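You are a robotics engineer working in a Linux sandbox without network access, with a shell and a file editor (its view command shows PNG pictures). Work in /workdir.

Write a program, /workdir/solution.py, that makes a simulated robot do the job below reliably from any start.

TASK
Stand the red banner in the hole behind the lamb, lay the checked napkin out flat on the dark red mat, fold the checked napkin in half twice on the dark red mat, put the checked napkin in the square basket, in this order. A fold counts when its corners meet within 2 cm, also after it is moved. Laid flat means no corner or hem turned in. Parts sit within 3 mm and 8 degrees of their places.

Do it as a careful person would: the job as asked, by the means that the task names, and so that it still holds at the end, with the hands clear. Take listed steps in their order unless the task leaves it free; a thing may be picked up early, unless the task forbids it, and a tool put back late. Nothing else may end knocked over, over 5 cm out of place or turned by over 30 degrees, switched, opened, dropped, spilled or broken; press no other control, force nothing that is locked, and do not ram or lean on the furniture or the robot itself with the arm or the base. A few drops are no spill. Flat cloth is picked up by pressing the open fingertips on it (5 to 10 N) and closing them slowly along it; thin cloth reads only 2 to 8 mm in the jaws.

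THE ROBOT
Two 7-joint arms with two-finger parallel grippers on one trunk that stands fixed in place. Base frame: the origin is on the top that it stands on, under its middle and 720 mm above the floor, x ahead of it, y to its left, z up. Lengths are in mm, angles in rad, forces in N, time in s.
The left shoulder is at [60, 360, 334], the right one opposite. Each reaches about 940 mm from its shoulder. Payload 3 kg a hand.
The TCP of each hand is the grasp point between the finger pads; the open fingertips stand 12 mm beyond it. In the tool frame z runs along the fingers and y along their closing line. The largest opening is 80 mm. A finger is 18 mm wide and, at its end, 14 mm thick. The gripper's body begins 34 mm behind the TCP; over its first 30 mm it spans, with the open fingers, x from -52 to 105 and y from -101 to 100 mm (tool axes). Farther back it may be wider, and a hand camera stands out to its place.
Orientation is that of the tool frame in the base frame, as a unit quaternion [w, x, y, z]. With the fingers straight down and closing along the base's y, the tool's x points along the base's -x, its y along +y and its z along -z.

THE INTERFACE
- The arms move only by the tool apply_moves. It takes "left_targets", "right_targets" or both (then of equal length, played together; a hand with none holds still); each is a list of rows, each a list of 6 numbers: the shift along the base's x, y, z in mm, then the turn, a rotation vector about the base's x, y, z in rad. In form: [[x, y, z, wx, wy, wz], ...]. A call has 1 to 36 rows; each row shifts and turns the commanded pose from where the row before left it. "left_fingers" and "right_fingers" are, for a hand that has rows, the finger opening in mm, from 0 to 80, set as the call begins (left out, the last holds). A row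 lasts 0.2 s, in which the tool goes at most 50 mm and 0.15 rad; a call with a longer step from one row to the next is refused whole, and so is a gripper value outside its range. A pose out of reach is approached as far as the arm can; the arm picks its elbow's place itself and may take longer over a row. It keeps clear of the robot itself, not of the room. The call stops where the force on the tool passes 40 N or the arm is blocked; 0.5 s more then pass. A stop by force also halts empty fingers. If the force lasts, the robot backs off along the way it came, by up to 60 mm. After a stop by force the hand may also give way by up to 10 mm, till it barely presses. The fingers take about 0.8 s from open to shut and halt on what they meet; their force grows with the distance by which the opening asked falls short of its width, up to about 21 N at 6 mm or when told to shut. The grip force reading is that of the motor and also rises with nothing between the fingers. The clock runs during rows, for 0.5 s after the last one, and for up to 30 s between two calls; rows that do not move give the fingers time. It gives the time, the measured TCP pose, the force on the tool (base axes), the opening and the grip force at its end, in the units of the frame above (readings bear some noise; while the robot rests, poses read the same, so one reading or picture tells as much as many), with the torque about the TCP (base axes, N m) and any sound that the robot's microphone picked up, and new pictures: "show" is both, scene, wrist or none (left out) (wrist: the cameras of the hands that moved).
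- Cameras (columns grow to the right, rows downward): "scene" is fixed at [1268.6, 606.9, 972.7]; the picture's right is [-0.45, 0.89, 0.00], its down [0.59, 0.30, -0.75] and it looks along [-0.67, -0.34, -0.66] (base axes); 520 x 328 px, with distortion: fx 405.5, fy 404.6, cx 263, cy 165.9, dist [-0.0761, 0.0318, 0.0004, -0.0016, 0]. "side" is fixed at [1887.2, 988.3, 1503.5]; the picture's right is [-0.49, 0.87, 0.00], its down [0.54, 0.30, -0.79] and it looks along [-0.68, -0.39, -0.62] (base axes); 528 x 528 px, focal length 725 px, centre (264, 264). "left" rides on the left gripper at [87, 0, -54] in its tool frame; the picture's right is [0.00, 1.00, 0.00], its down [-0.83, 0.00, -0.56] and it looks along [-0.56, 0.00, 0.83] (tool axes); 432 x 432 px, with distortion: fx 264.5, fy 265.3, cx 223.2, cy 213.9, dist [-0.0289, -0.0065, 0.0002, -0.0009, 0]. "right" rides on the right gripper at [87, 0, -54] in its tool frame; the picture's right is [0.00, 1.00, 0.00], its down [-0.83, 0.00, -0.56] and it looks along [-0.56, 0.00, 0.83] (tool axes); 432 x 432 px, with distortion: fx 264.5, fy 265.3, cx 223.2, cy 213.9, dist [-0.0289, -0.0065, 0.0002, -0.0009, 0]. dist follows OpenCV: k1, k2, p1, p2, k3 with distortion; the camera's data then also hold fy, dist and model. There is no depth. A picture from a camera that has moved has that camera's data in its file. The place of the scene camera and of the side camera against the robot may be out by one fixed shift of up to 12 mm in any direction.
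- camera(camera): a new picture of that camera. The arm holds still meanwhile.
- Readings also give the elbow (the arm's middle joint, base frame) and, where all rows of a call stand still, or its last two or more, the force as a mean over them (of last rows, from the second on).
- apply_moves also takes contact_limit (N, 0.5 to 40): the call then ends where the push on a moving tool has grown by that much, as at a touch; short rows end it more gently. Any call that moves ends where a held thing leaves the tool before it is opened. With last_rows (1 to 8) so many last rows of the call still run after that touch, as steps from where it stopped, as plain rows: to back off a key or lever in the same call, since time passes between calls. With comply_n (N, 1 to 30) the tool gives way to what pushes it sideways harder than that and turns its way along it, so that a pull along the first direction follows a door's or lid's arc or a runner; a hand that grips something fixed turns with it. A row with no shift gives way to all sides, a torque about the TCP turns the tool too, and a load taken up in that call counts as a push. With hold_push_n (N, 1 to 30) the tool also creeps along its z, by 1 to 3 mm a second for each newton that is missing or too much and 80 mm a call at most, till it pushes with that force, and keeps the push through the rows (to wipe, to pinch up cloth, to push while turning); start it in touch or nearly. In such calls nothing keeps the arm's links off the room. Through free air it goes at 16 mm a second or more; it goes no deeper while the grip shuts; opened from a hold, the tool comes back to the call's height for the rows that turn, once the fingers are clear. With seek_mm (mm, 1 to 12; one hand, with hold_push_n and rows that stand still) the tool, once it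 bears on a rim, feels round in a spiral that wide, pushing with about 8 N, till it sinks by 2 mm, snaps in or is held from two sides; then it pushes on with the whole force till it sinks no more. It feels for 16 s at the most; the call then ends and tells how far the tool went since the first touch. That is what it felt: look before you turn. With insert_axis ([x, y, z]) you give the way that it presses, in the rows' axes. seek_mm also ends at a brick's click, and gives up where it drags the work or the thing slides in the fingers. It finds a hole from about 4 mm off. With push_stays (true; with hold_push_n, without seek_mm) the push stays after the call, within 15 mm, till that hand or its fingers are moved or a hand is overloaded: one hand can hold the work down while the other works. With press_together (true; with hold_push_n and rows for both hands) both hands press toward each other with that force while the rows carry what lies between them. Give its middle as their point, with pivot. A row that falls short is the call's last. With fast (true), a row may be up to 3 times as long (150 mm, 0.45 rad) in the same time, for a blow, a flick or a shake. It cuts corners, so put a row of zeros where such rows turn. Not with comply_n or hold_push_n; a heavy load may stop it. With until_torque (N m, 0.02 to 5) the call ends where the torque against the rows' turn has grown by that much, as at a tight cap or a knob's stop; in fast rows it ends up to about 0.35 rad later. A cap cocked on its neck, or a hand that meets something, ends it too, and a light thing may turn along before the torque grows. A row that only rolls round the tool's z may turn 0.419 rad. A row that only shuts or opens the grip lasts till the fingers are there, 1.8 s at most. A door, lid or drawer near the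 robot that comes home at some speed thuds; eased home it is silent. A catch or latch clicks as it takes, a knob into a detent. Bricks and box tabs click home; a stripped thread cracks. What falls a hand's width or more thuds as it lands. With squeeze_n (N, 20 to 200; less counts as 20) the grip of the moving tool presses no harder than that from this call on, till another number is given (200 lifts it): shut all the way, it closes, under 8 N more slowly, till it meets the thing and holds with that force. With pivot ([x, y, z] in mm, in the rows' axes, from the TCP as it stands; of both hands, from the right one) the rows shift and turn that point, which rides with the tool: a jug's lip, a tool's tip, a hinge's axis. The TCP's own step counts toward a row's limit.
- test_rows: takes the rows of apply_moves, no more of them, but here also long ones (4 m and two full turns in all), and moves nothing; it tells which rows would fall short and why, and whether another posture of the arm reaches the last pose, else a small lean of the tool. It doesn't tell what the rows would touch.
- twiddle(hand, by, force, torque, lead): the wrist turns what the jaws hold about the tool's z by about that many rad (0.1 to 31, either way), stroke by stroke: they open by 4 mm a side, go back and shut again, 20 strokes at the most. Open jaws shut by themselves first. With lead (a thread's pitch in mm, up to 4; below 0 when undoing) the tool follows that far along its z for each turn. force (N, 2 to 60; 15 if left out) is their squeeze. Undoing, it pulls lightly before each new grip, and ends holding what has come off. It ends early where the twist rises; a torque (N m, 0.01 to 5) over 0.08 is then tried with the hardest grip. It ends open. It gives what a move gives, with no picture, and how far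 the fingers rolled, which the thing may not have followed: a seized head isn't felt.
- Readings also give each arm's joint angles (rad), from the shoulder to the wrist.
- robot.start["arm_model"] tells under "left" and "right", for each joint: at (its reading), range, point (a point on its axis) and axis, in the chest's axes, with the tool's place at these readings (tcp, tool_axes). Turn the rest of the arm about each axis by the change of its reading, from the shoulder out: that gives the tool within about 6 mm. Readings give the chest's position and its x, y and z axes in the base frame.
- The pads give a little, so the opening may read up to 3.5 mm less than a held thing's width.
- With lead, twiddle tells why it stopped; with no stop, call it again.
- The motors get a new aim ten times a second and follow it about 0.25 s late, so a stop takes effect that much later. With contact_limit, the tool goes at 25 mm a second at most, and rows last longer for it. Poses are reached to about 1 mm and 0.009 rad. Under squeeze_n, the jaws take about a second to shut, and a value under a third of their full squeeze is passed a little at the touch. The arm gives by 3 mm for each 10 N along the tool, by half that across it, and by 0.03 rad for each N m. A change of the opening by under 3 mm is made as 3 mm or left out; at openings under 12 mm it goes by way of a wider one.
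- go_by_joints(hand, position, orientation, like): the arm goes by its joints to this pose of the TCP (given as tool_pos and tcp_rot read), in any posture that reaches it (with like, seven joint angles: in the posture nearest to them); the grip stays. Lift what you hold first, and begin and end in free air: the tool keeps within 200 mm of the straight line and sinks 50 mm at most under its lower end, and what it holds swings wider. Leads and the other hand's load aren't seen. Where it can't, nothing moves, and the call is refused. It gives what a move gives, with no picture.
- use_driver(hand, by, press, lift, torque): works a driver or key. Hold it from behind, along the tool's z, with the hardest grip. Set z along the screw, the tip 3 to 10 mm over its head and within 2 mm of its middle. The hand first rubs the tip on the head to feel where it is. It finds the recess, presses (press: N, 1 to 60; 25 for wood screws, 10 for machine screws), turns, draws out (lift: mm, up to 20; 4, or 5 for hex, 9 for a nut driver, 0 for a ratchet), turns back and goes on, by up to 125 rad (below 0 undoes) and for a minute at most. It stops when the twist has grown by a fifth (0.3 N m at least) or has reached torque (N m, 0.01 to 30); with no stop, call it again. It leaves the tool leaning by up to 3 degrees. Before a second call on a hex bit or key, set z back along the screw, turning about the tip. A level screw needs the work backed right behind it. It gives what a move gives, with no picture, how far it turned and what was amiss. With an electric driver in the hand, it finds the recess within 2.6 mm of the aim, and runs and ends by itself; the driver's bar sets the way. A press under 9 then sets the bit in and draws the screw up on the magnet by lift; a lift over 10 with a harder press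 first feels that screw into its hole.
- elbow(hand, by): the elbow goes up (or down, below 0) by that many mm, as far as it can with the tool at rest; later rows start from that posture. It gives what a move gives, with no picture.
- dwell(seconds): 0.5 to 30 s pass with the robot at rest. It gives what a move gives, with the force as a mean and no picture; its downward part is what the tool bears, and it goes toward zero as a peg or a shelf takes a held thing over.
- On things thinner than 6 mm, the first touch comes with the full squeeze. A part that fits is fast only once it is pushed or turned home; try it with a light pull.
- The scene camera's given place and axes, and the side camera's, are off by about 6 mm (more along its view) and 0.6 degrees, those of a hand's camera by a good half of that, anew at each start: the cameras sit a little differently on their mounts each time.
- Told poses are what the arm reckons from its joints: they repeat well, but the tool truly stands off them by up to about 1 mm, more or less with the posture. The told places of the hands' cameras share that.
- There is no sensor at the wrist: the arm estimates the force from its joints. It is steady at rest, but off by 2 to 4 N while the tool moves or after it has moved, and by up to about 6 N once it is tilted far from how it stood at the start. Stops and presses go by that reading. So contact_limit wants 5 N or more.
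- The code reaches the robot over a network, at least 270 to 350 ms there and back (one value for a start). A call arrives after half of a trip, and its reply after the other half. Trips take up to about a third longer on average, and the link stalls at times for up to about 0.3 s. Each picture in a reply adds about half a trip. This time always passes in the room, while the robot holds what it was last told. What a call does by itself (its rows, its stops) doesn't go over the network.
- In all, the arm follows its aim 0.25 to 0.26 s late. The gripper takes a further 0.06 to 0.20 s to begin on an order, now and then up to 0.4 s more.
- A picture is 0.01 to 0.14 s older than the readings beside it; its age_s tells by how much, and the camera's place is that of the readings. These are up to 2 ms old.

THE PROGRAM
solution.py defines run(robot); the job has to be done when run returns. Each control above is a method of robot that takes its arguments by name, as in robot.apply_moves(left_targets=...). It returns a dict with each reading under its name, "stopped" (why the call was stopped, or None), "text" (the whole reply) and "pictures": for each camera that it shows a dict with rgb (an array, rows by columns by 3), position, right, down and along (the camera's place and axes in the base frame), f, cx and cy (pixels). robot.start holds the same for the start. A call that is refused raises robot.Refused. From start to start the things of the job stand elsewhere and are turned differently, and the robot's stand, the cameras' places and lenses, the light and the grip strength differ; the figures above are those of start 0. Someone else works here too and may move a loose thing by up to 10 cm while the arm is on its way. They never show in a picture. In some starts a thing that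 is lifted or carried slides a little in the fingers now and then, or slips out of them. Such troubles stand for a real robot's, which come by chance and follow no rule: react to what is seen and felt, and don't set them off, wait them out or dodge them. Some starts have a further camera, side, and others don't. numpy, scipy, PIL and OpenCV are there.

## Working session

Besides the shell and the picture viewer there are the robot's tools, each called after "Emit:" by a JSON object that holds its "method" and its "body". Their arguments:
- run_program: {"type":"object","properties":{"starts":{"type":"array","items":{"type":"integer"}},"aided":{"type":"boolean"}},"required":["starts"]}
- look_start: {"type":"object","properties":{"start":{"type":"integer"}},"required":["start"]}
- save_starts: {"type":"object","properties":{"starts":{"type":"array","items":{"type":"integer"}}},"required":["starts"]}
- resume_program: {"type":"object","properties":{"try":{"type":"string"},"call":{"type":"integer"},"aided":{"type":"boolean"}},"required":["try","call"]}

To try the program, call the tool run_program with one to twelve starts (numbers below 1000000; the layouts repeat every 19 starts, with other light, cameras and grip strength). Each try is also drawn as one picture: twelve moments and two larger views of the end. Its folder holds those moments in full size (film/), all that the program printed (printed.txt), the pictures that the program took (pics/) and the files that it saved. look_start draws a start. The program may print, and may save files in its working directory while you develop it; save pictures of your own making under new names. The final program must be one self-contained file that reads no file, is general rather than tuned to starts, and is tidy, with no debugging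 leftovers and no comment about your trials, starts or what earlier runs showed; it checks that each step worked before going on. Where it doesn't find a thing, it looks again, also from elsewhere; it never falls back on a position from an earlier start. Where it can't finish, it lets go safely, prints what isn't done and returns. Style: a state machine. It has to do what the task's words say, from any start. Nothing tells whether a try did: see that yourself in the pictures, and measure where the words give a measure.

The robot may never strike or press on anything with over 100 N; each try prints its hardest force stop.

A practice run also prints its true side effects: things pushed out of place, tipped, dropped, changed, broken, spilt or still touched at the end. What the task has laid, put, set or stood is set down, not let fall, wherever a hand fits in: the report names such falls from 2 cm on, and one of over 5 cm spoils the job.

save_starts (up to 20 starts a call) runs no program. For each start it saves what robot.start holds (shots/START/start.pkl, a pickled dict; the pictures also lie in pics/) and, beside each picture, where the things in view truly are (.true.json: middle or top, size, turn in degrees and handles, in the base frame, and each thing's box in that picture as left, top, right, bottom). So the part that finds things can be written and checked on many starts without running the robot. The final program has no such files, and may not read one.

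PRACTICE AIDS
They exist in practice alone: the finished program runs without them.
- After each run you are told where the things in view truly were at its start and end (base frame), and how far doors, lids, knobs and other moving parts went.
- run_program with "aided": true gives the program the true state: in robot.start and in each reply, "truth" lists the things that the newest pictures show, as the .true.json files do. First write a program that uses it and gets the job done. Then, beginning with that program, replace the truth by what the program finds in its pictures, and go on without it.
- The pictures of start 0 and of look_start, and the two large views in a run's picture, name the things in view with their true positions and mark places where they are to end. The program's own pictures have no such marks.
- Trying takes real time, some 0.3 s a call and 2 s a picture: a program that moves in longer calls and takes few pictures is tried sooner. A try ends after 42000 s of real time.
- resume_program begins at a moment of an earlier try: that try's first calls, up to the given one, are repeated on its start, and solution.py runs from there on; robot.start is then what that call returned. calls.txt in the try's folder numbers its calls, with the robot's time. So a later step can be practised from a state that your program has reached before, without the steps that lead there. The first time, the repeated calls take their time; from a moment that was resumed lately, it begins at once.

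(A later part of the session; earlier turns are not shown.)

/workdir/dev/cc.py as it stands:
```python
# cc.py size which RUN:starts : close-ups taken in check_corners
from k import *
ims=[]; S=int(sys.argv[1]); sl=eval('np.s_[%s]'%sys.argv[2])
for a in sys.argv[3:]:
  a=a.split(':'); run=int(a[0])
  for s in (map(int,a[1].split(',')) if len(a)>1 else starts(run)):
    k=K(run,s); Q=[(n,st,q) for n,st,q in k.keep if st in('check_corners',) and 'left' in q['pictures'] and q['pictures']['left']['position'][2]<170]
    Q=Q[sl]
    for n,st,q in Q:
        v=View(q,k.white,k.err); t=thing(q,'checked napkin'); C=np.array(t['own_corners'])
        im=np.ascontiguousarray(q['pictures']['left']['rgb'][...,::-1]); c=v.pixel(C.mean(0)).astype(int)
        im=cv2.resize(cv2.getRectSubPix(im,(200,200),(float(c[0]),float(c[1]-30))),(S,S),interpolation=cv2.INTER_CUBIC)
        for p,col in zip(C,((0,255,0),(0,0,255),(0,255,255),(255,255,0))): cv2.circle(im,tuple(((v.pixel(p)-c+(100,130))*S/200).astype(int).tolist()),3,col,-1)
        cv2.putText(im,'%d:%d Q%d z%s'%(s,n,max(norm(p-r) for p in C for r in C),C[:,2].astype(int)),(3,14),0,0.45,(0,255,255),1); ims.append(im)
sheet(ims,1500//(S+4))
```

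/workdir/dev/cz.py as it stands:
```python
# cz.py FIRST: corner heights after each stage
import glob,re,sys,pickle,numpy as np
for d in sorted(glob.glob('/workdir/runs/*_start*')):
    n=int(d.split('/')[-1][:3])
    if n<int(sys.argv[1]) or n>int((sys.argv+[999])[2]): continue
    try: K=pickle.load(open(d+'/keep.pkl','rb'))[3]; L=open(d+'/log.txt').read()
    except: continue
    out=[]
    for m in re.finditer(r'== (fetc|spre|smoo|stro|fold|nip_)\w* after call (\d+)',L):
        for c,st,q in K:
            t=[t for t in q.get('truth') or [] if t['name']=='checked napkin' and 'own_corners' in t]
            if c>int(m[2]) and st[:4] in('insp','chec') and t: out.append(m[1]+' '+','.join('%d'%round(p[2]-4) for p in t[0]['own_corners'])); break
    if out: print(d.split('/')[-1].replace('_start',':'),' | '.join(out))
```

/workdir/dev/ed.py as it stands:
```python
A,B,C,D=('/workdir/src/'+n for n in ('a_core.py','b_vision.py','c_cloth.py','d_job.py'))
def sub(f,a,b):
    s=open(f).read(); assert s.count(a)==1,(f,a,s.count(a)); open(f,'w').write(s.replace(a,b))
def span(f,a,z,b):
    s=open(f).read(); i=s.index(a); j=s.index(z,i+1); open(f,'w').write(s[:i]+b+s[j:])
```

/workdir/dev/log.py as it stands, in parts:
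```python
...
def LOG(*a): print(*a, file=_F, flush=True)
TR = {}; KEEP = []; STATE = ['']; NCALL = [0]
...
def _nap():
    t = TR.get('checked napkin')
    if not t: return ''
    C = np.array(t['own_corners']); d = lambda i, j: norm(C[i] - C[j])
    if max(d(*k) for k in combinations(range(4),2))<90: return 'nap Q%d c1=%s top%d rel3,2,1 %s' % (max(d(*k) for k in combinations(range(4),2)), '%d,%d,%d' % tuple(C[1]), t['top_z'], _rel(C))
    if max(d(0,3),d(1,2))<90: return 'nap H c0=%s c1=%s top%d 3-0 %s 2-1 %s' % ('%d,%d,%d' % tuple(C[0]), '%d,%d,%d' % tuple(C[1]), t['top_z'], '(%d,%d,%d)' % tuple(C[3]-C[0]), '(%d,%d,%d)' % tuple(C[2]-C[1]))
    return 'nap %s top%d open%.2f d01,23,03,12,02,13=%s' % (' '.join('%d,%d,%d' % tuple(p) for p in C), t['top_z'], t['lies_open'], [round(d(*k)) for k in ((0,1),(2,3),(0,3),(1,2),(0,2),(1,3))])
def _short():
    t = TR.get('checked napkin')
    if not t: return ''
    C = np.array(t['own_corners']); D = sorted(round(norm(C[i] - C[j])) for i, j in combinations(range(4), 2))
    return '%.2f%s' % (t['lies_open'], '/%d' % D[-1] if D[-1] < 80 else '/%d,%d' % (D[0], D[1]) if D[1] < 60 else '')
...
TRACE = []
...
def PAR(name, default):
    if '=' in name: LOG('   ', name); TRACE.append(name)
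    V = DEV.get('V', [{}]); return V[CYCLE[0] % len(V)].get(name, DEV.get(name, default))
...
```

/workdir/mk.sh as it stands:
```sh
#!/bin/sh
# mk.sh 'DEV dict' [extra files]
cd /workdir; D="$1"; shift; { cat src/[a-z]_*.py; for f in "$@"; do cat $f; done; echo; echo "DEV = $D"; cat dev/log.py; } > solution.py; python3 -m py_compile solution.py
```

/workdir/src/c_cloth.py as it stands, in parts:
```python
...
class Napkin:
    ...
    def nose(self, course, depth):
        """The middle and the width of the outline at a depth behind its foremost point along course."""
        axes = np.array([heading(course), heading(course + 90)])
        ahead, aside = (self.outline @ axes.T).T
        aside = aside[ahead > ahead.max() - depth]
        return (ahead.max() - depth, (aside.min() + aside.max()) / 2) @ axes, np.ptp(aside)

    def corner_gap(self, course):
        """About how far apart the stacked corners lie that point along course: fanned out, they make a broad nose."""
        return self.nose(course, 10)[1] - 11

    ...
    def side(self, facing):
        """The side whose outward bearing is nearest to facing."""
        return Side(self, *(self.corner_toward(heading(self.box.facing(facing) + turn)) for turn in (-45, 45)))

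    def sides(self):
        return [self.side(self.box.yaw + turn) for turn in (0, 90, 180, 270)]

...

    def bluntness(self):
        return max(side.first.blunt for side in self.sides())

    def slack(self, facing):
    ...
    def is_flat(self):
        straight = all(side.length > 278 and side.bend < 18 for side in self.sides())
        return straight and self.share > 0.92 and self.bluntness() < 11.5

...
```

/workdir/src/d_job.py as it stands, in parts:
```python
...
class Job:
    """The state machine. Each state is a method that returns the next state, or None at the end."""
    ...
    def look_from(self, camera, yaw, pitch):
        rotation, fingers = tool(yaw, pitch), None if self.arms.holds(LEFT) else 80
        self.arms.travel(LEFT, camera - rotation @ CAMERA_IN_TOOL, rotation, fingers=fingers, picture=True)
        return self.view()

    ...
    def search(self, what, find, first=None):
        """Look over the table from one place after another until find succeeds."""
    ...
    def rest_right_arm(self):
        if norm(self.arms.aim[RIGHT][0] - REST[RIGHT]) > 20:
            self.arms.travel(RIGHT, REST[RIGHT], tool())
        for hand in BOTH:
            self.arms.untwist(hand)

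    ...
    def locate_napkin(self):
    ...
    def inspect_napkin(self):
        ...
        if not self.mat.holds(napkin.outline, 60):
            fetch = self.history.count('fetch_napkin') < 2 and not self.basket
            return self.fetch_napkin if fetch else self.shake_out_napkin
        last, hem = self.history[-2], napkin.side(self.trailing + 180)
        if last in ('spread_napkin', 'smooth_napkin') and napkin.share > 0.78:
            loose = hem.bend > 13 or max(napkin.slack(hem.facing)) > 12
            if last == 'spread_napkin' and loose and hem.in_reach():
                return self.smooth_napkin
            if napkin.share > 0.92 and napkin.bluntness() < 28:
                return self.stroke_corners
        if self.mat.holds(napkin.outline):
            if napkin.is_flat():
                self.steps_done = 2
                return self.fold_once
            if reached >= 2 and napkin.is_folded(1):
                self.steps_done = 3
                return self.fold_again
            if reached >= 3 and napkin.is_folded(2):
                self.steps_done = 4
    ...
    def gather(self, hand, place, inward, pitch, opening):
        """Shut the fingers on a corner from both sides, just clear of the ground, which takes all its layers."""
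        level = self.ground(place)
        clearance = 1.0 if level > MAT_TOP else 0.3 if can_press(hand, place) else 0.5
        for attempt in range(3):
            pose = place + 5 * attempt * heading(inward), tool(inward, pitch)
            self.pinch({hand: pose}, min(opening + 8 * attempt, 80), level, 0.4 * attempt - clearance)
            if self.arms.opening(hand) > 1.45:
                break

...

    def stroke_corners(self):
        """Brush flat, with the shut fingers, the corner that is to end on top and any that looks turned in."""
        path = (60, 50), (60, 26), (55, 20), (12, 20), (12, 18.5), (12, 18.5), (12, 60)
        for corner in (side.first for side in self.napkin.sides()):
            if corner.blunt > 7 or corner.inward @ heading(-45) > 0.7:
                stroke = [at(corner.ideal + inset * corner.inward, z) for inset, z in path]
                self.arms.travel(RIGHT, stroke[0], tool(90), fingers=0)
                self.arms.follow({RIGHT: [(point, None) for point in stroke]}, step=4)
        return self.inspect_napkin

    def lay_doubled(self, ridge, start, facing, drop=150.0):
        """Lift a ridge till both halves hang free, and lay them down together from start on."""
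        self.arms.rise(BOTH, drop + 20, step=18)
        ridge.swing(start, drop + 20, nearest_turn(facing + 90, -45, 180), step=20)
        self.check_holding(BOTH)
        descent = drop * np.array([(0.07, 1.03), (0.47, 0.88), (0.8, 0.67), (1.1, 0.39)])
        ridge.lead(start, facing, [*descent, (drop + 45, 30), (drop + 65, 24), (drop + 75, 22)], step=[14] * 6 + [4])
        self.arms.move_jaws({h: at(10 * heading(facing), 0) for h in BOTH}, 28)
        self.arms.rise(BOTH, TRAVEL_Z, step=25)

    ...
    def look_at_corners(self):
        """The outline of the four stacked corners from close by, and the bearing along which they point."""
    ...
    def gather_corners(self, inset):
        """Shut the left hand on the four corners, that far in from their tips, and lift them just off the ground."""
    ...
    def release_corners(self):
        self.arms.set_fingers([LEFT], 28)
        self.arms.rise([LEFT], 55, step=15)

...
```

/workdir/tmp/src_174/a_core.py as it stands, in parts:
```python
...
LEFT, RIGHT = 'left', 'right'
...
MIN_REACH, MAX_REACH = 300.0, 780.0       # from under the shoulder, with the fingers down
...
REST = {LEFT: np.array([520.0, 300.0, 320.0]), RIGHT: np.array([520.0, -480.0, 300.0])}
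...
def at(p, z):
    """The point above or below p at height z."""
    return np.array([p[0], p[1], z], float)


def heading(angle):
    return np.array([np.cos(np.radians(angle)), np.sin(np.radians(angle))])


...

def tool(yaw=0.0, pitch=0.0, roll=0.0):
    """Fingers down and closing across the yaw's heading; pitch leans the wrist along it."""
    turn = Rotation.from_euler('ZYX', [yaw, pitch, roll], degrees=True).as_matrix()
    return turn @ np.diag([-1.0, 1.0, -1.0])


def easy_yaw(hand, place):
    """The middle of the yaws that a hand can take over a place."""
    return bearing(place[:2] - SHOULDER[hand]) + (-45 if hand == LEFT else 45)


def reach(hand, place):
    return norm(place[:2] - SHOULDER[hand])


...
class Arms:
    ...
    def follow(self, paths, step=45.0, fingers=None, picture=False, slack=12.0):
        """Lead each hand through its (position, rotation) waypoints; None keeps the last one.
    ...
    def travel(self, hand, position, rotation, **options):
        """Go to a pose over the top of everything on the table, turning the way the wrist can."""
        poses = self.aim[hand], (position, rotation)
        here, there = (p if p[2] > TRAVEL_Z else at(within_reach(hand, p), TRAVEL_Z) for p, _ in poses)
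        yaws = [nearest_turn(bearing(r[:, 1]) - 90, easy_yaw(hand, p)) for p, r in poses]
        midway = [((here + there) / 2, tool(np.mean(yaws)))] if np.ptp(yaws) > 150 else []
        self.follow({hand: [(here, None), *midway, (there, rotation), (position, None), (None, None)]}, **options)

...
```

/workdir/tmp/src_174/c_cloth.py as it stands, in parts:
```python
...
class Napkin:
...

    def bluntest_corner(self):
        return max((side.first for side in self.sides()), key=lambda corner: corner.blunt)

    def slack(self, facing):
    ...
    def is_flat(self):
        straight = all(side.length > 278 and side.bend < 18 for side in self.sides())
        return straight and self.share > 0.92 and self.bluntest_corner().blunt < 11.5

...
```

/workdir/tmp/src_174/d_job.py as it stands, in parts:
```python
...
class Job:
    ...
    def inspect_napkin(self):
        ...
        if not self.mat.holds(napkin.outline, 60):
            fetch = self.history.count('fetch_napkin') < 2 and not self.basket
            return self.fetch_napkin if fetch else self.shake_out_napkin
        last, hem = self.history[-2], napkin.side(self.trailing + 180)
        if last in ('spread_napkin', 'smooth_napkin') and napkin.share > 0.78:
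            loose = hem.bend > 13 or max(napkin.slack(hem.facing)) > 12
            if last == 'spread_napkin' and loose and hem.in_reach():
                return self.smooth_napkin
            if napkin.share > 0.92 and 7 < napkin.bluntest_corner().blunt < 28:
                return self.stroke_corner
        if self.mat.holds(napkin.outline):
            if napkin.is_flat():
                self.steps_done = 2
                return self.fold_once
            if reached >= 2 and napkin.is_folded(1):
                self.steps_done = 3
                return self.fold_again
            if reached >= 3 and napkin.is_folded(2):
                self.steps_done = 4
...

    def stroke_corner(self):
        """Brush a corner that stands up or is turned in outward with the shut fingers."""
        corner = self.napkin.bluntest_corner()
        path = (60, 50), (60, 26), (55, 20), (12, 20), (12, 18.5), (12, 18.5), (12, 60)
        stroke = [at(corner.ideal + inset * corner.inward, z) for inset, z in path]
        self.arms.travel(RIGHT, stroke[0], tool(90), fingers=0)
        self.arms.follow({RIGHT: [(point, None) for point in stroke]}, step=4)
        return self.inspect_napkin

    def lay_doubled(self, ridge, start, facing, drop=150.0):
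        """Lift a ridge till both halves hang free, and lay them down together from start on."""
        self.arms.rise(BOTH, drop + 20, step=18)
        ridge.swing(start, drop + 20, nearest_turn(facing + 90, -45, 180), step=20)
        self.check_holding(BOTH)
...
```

```bash
cd /workdir; python3 dev/cz.py 177 | cut -d'|' -f2-
```

```text
 spre 1,2,1,1 | stro 1,2,1,1 | fold 1,3,1,1 | fold 1,5,1,1 | nip_ 9,6,3,1 | nip_ 10,7,4,3 | nip_ 10,6,6,6
 spre 1,1,1,1 | stro 1,1,1,1 | fold 1,1,1,1 | fold 1,2,1,1 | nip_ 1,8,5,3 | nip_ 1,9,6,2 | nip_ 6,9,9,6
 spre 1,1,3,1 | stro 1,1,3,1 | fold 1,1,1,1 | fold 1,3,1,1 | nip_ 11,8,3,4 | nip_ 12,6,7,6
 spre 1,1,1,1 | stro 1,1,1,1 | fold 1,2,1,1 | fold 1,4,1,1 | nip_ 1,6,2,4 | nip_ 6,8,6,6
 spre 1,11,1,1 | smoo 1,11,1,1 | stro 1,10,1,1 | fold 1,10,6,1 | fold 1,13,6,1 | nip_ 7,13,12,7 | nip_ 9,15,13,7 | nip_ 11,16,14,9 | nip_ 15,16,13,7
 spre 1,1,1,1 | stro 1,1,1,1 | fold 1,1,1,1 | fold 1,3,3,2 | nip_ 9,9,15,1 | nip_ 9,4,14,2 | nip_ 11,6,12,6
 spre 1,1,1,1 | stro 1,1,1,1 | fold 1,2,1,1 | fold 1,3,2,1 | nip_ 8,4,3,4 | nip_ 10,24,11,6
 spre 1,1,1,1 | stro 1,1,1,1 | fold 1,2,1,1 | fold 1,4,1,1 | nip_ 9,4,1,1 | nip_ 10,7,2,1 | nip_ 10,5,2,1 | nip_ 9,6,6,6
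 spre 1,2,1,1 | stro 1,2,1,1 | fold 1,3,1,1 | fold 1,5,3,1 | nip_ 1,11,10,1 | nip_ 6,25,26,6
 spre 1,1,1,1 | smoo 1,1,1,1 | stro 1,1,1,1 | fold 1,1,1,1 | fold 1,3,1,1 | nip_ 8,4,3,1 | nip_ 7,6,6,6
 spre 1,1,3,1 | stro 1,1,3,1 | fold 1,2,1,1 | fold 1,4,2,1 | nip_ 9,6,4,3 | nip_ 8,7,7,6
 spre 1,1,1,1 | stro 1,1,1,1 | fold 1,2,1,1 | fold 1,4,2,1 | nip_ 6,13,10,4 | nip_ 14,18,12,6
```

```bash
cd /workdir; grep -A7 "== stroke" runs/177_start333/log.txt runs/177_start342/log.txt -h | cut -c1-170; head -3 runs/177_start333/calls.txt | cut -c1-200; cd dev; python3 cc.py 330 "-3:" 177:344,346,349,341
```

```text
== stroke_corners after call 49
  #50 t159 r [428.2, -107.6, 231.3] F[0, -1, 0] w0.0 j-0.1  right hand out of reach, approached as far as the arm can: row 10 (row 10: the arm would meet the other arm; s
  #51 t161 l [531.8, -42.9, 303.5] F[3, -2, 2] w29.9 j0.2 | r [428.2, -107.6, 231.2] F[0, -1, 0] w30.1 j-0.1 
  #52 t162 l [531.8, -42.9, 303.4] F[3, -2, 2] w79.9 j0.2 | r [428.2, -107.6, 231.1] F[0, -1, 0] w79.9 j-0.1 
== inspect_napkin after call 52
  #53 t166 r [519.8, -479.9, 300.1] F[2, 0, 1] w79.9 j-0.5 
  #54 t167 l [547.7, -42.0, 311.5] F[2, -3, 0] w79.9 j0.2 
   seen share 0.954 box [301. 312.] sides [(299, 9, 92), (296, 11, 79), (300, 7, 86), (293, 8, 85)] corners [[627.0, -191.0], [639.0, 108.0], [343.0, 109.0], [334.0, -190
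--
== stroke_corners after call 57
  #58 t189 r [380.0, 54.2, 50.1] F[-1, -1, -2] w0.0 j0.0 
  #59 t197 r [346.9, 87.9, 60.8] F[1, -2, -1] w0.0 j0.0 
== inspect_napkin after call 59
  #60 t202 r [519.1, -480.6, 299.7] F[0, -1, -1] w0.0 j-0.5 
  #61 t203 l [558.2, -43.1, 314.0] F[0, 0, 1] w79.6 j0.4 
      nap 640,116,5 343,96,14 351,-200,5 648,-186,5 top14 open1.00 d01,23,03,12,02,13=[298, 297, 302, 296, 428, 415]
   seen share 0.964 box [304. 312.] sides [(303, 9, 88), (300, 12, 76), (299, 7, 80), (296, 8, 92)] corners [[650.0, -184.0], [638.0, 118.0], [339.0, 97.0], [354.0, -202.
1 3.7 s apply_moves
2 6.1 s apply_moves
3 10.2 s apply_moves
```

View /workdir/tmp/m.png

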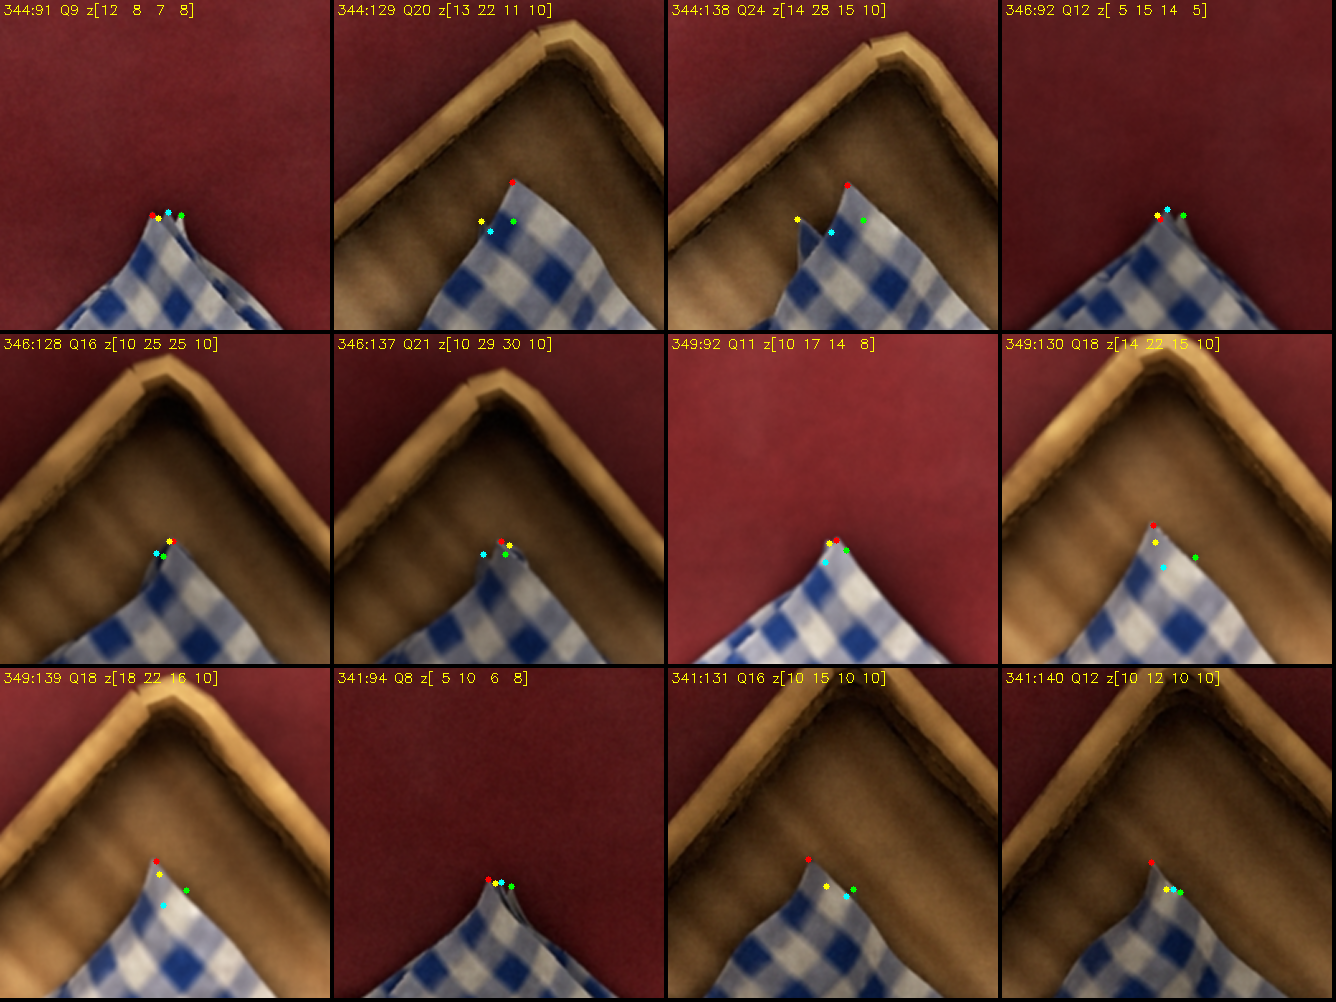

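```bash
cd /workdir; cat > dev/t17.py <<'E'
import glob,re,sys,numpy as np
pat=r'nap Q(\d+) c1=(\S+) top(\d+) rel3,2,1 (\S+)'
M=np.array([[1,1,0],[-1,1,0],[0,0,2**.5]])/2**.5
def cor(b):
    R=np.array([(0,0,0)]+list(eval(b[3].replace(')(','),('))))@M; return R-R[3]+eval(b[1])
rows=[]
for d in sorted(glob.glob('/workdir/runs/*_start*')):
    n=int(d.split('/')[-1][:3])
    try: L=open(d+'/log.txt').read()
    except: continue
    i=L.find('== nip_')
    if i<0: continue
    m=re.search(r'#\d+ t\d+ l (\[[^\]]*, 1\d\.\d\]) F\S+ \S+ \S+ w(\d\.\d)',L[i:])
    if not m: continue
    b=re.findall(pat,L[:i+m.start()]); a=re.findall(pat,L[i+m.end():])
    if not a or not b: continue
    B,A=cor(b[-1]),cor(a[0]); p=np.array(eval(m[1]))
    rows.append((n,int(d.split('start')[1]),p[0]-B[:,0].min(),p[0]-B[3,0],p[0]-B[0,0],B[3,1]-p[1],B[0,1]-p[1],B[3,2]-4,p[2],float(m[2]),int(b[-1][2]),A[3,2]-4,A[:,2].max()-4,int(a[0][0])))
R=np.array(rows); names='run start aheadmax ahead1 ahead0 acr1 acr0 curl z w top z1 zmax Q'.split()
for n in np.unique(R[:,0]):
    r=R[R[:,0]==n]; print(int(n),len(r),'ahead',r[:,2].round().astype(int),'z1',r[:,11].astype(int),'Q',r[:,13].astype(int))
U=R[(R[:,7]<7)&(R[:,0]>=165)]
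print(len(U),{k:round(np.corrcoef(U[:,i],U[:,11])[0,1],2) for i,k in enumerate(names)})
E
python3 dev/t17.py | cut -c1-200
cat > dev/t18.py <<'E'
import glob,re,numpy as np
rows=[]
for d in sorted(glob.glob('/workdir/runs/17[0-9]_start*')):
    L=open(d+'/log.txt').read(); i=L.find('== spread')
    m=re.search(r'#(\d+) t\d+ l \[[^\]]*, 3[01]\d\.\d\].*\| r',L[i:]); z=re.search(r'nap \S+ \d+,\d+,(\d+) \d+,\S+,(\d+)',L[i:])
    if i<0 or not m or not z or int(m[1])<20: continue
    T=[float(l.split()[1]) for l in open(d+'/calls.txt')]; c=int(m[1])
    rows.append((int(z[1])-4,int(z[2])-4,round(T[c-1]-T[c-2],1),round(T[c]-T[c-1],1)))
print(sorted(rows))
E
python3 dev/t18.py
```

```text
[(1, 1, 4.4, 8.0), (1, 1, 4.4, 8.0), (1, 1, 4.4, 8.0), (1, 1, 4.4, 8.0), (1, 1, 4.4, 8.1), (1, 1, 4.4, 8.1), (1, 1, 4.4, 8.1), (1, 1, 4.4, 8.1), (1, 1, 4.4, 8.1), (1, 1, 4.4, 8.1), (1, 1, 4.4, 8.2), (1, 1, 4.5, 8.0), (1, 1, 4.5, 8.0), (1, 1, 4.5, 8.0), (1, 1, 4.5, 8.0), (1, 1, 4.5, 8.0), (1, 1, 4.5, 8.1), (1, 1, 4.5, 8.1), (1, 1, 4.5, 8.1), (1, 1, 4.5, 8.1), (1, 1, 4.5, 8.1), (1, 1, 4.5, 8.1), (1, 1, 4.5, 8.2), (1, 1, 4.5, 8.2), (1, 1, 4.6, 8.0), (1, 1, 4.6, 8.1), (1, 1, 4.6, 8.1), (1, 1, 4.9, 8.1), (1, 1, 4.9, 8.1), (1, 1, 4.9, 8.1), (1, 2, 4.4, 8.1), (1, 3, 4.4, 8.0), (1, 3, 4.4, 8.1), (1, 3, 4.5, 8.1), (1, 3, 4.8, 8.0), (1, 7, 4.4, 8.1), (1, 9, 4.5, 8.0), (1, 9, 4.5, 8.1), (2, 1, 4.4, 8.1), (2, 1, 4.4, 8.1), (2, 1, 4.5, 8.0), (2, 1, 4.5, 8.0), (2, 1, 4.5, 8.0), (2, 1, 4.5, 8.0), (2, 1, 4.8, 8.0), (2, 1, 4.8, 8.1), (6, 2, 4.4, 8.1), (8, 1, 4.4, 8.1), (8, 1, 4.5, 8.1), (9, 1, 4.5, 8.0), (9, 1, 4.5, 8.0), (9, 5, 4.8, 8.0), (10, 1, 4.4, 8.1), (10, 1, 4.5, 8.0), (10, 1, 4.5, 8.1), (11, 1, 4.4, 8.1), (11, 1, 4.5, 8.1), (12, 1, 4.4, 8.0), (12, 5, 4.4, 8.0), (12, 5, 4.5, 8.0), (13, 8, 4.4, 8.1), (13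, 10, 4.5, 8.0), (14, 1, 4.4, 8.1)]Traceback (most recent call last):
  File "/workdir/dev/t17.py", line 17, in <module>
    B,A=cor(b[-1]),cor(a[0]); p=np.array(eval(m[1]))
        ~~~^^^^^^^
  File "/workdir/dev/t17.py", line 5, in cor
    R=np.array([(0,0,0)]+list(eval(b[3].replace(')(','),('))))@M; return R-R[3]+eval(b[1])
      ~~~~~~~~^^^^^^^^^^^^^^^^^^^^^^^^^^^^^^^^^^^^^^^^^^^^^^^^
ValueError: setting an array element with a sequence. The requested array has an inhomogeneous shape after 1 dimensions. The detected shape was (4,) + inhomogeneous part.
```

```bash
cd /workdir; sed -i "s/    if not a or not b: continue/    if not a or not b or b[-1][3].count(',')<6: continue/" dev/t17.py; python3 dev/t17.py | cut -c1-200
```

```text
123 3 ahead [12 10  8] z1 [ 2  6 13] Q [35 23 10]
130 3 ahead [ 7 11  8] z1 [ 6 16 15] Q [ 9 13 17]
136 6 ahead [10 10  6  7  2  5] z1 [1 1 1 1 1 1] Q [27 23 22 22 18 33]
137 1 ahead [10] z1 [5] Q [18]
148 7 ahead [11 10  9 11 10 11 10] z1 [3 5 4 9 9 7 6] Q [13 10 11  9 13 16 17]
161 10 ahead [19 14 19 13  9 22 13 20  7 21] z1 [16 15 27  5 16 10  6 24  9 14] Q [13 13 16  7 16 15 14 24 14  9]
167 8 ahead [ 9 14 13 21 13  6  9 10] z1 [15  6  6 26  5  4  6  6] Q [15 23 10 69 16  8 21  8]
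170 10 ahead [11 11 13 12 12 11  9 11 11 11] z1 [ 6 18  7 19  6 27 14  9 13  9] Q [11 15 12 17 12 23 11 10 11  8]
171 9 ahead [13 11 10 12 10 11 12 12 12] z1 [22  7  1 15 18  5 19 13 10] Q [22  9  8 11 16 12 16 12 12]
173 10 ahead [11 11 11 12 10  9 12 10 11 11] z1 [ 5 18 16 15 15 13  5 24  4  9] Q [10 17 14 13 13 10 18 15  8 11]
174 10 ahead [10 10 10 11  9 12 11 11 11  9] z1 [ 7 16  5  3  9  3  4  4 11  3] Q [10 15 11 13  8 11  9 11 12 13]
176 12 ahead [10  9 10 10 11 10 11 10  9 10 10 10] z1 [14  2 14 20 12  6 12  8  5 10 16 18] Q [12 10 17 14 14 14 10  8  7 11 16 20]
177 12 ahead [12 11 11 11 11 11  9 10  9 11 10  9] z1 [ 6  8  8  6 13  9  4  4 11  4  6 13] Q [14 13 13  8 15 14  9 16 12 11 10 11]
52 {'run': np.float64(0.02), 'start': np.float64(-0.0), 'aheadmax': np.float64(0.04), 'ahead1': np.float64(0.07), 'ahead0': np.float64(-0.01), 'acr1': np.float64(0.18), 'acr0': np.float64(0.11), 'curl
```

```bash
cd /workdir; cat > dev/e45.py <<'E'
from ed import *
sub(D,'''            if napkin.share > 0.92 and napkin.bluntness() < 28:
                return self.stroke_corners
''','''            if napkin.share > 0.92 and 7 < napkin.bluntest_corner().blunt < 28:
                return self.stroke_corner
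''')
span(D,"    def stroke_corners(","    def lay_doubled",'''    def stroke_corner(self):
        """Brush a corner that stands up or is turned in outward with the shut fingers."""
        corner = self.napkin.bluntest_corner()
        path = (60, 50), (60, 26), (55, 20), (12, 20), (12, 18.5), (12, 18.5), (12, 60)
        stroke = [at(corner.ideal + inset * corner.inward, z) for inset, z in path]
        hand = LEFT if reach(LEFT, corner.ideal) < MAX_REACH - 30 else RIGHT
        if hand == RIGHT:
            self.arms.travel(LEFT, REST[LEFT], tool())
        self.arms.travel(hand, stroke[0], tool(easy_yaw(hand, corner.ideal)), fingers=0)
        self.arms.follow({hand: [(point, None) for point in stroke]}, step=4)
        return self.inspect_napkin

''')
sub(C,'''    def bluntness(self):
        return max(side.first.blunt for side in self.sides())
''','''    def bluntest_corner(self):
        return max((side.first for side in self.sides()), key=lambda corner: corner.blunt)
''')
sub(C,"self.bluntness() < 11.5","self.bluntest_corner().blunt < 11.5")
sub(A,"def tool(yaw=0.0, pitch=0.0, roll=0.0):","def tool(yaw=0.0, pitch=0.0):")
sub(A,"Rotation.from_euler('ZYX', [yaw, pitch, roll], degrees=True)","Rotation.from_euler('ZY', [yaw, pitch], degrees=True)")
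sub(D,"clearance = 1.0 if level","clearance = 0.8 if level")
E
cd dev; PYTHONPATH=. python3 e45.py; cd ..
cat > dev/x64.py <<'E'

def mark(job, tag):
    close, course = job.look_at_corners(); n = NCALL[0]
    tip = close.nose(course, 3)[0]
    C = np.array(TR['checked napkin']['own_corners']); z = C[:, 2].max() - 9
    TRACE.append(tag + _short()[4:] + 'z%d' % z); LOG('MARK', tag, _nap(), 'g%.1f' % close.corner_gap(course), 'call', n, 'course %.1f' % course)
    job.look_from(at(tip - 70 * heading(course), 150), course + 180, -10)
    return z, tip, course
def pat(self, tip, course, h):
    g = 9 + 12; p = tip - 4 * heading(course)
    self.arms.follow({LEFT: [(at(p, g + 45), tool(course + 180)), (None, None), (None, None), (None, None)]}, fingers=0, step=15)
    self.arms.follow({LEFT: [(at(p, g + 26), None), (at(p, g + h), None), (None, None), (at(p, g + 45), None)]}, step=[6, 2, 1, 4])
_lay = Job.lay_in_basket
def lay_in_basket(self):
    _lay(self); self.rest_right_arm(); self.locate_napkin(); STATE[0] = 'bask'; z, tip, course = mark(self, 'L')
    cures = PAR('cures', []); i = 0
    for k in range(10):
        if z > 12: a = cures[i % len(cures)]; i += 1
        else: a = [3, 9, 3][k % 3] if k else PAR('first_', 3)
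        try:
            if a < 0: pat(self, tip, course, -a)
            else: self.gather_corners(a); self.release_corners()
        except Setback as s: LOG('SETBACK', s); self.release_corners()
        z, tip, course = mark(self, 'N%d' % a if a > 0 else 'P%d' % -a)
    raise Stop
Job.lay_in_basket = lay_in_basket
E
./mk.sh "{'stop':{'shake_out_napkin':1,'open_napkin':1,'spread_napkin':3,'lay_in_basket':3},'first':350%19,'R':[{'cures':[22,-6,16],'first_':22},{'cures':[-6,16,22],'first_':16},{'cures':[16,22,-6],'first_':-6}]}" dev/x64.py
```

```text
(no output)
```

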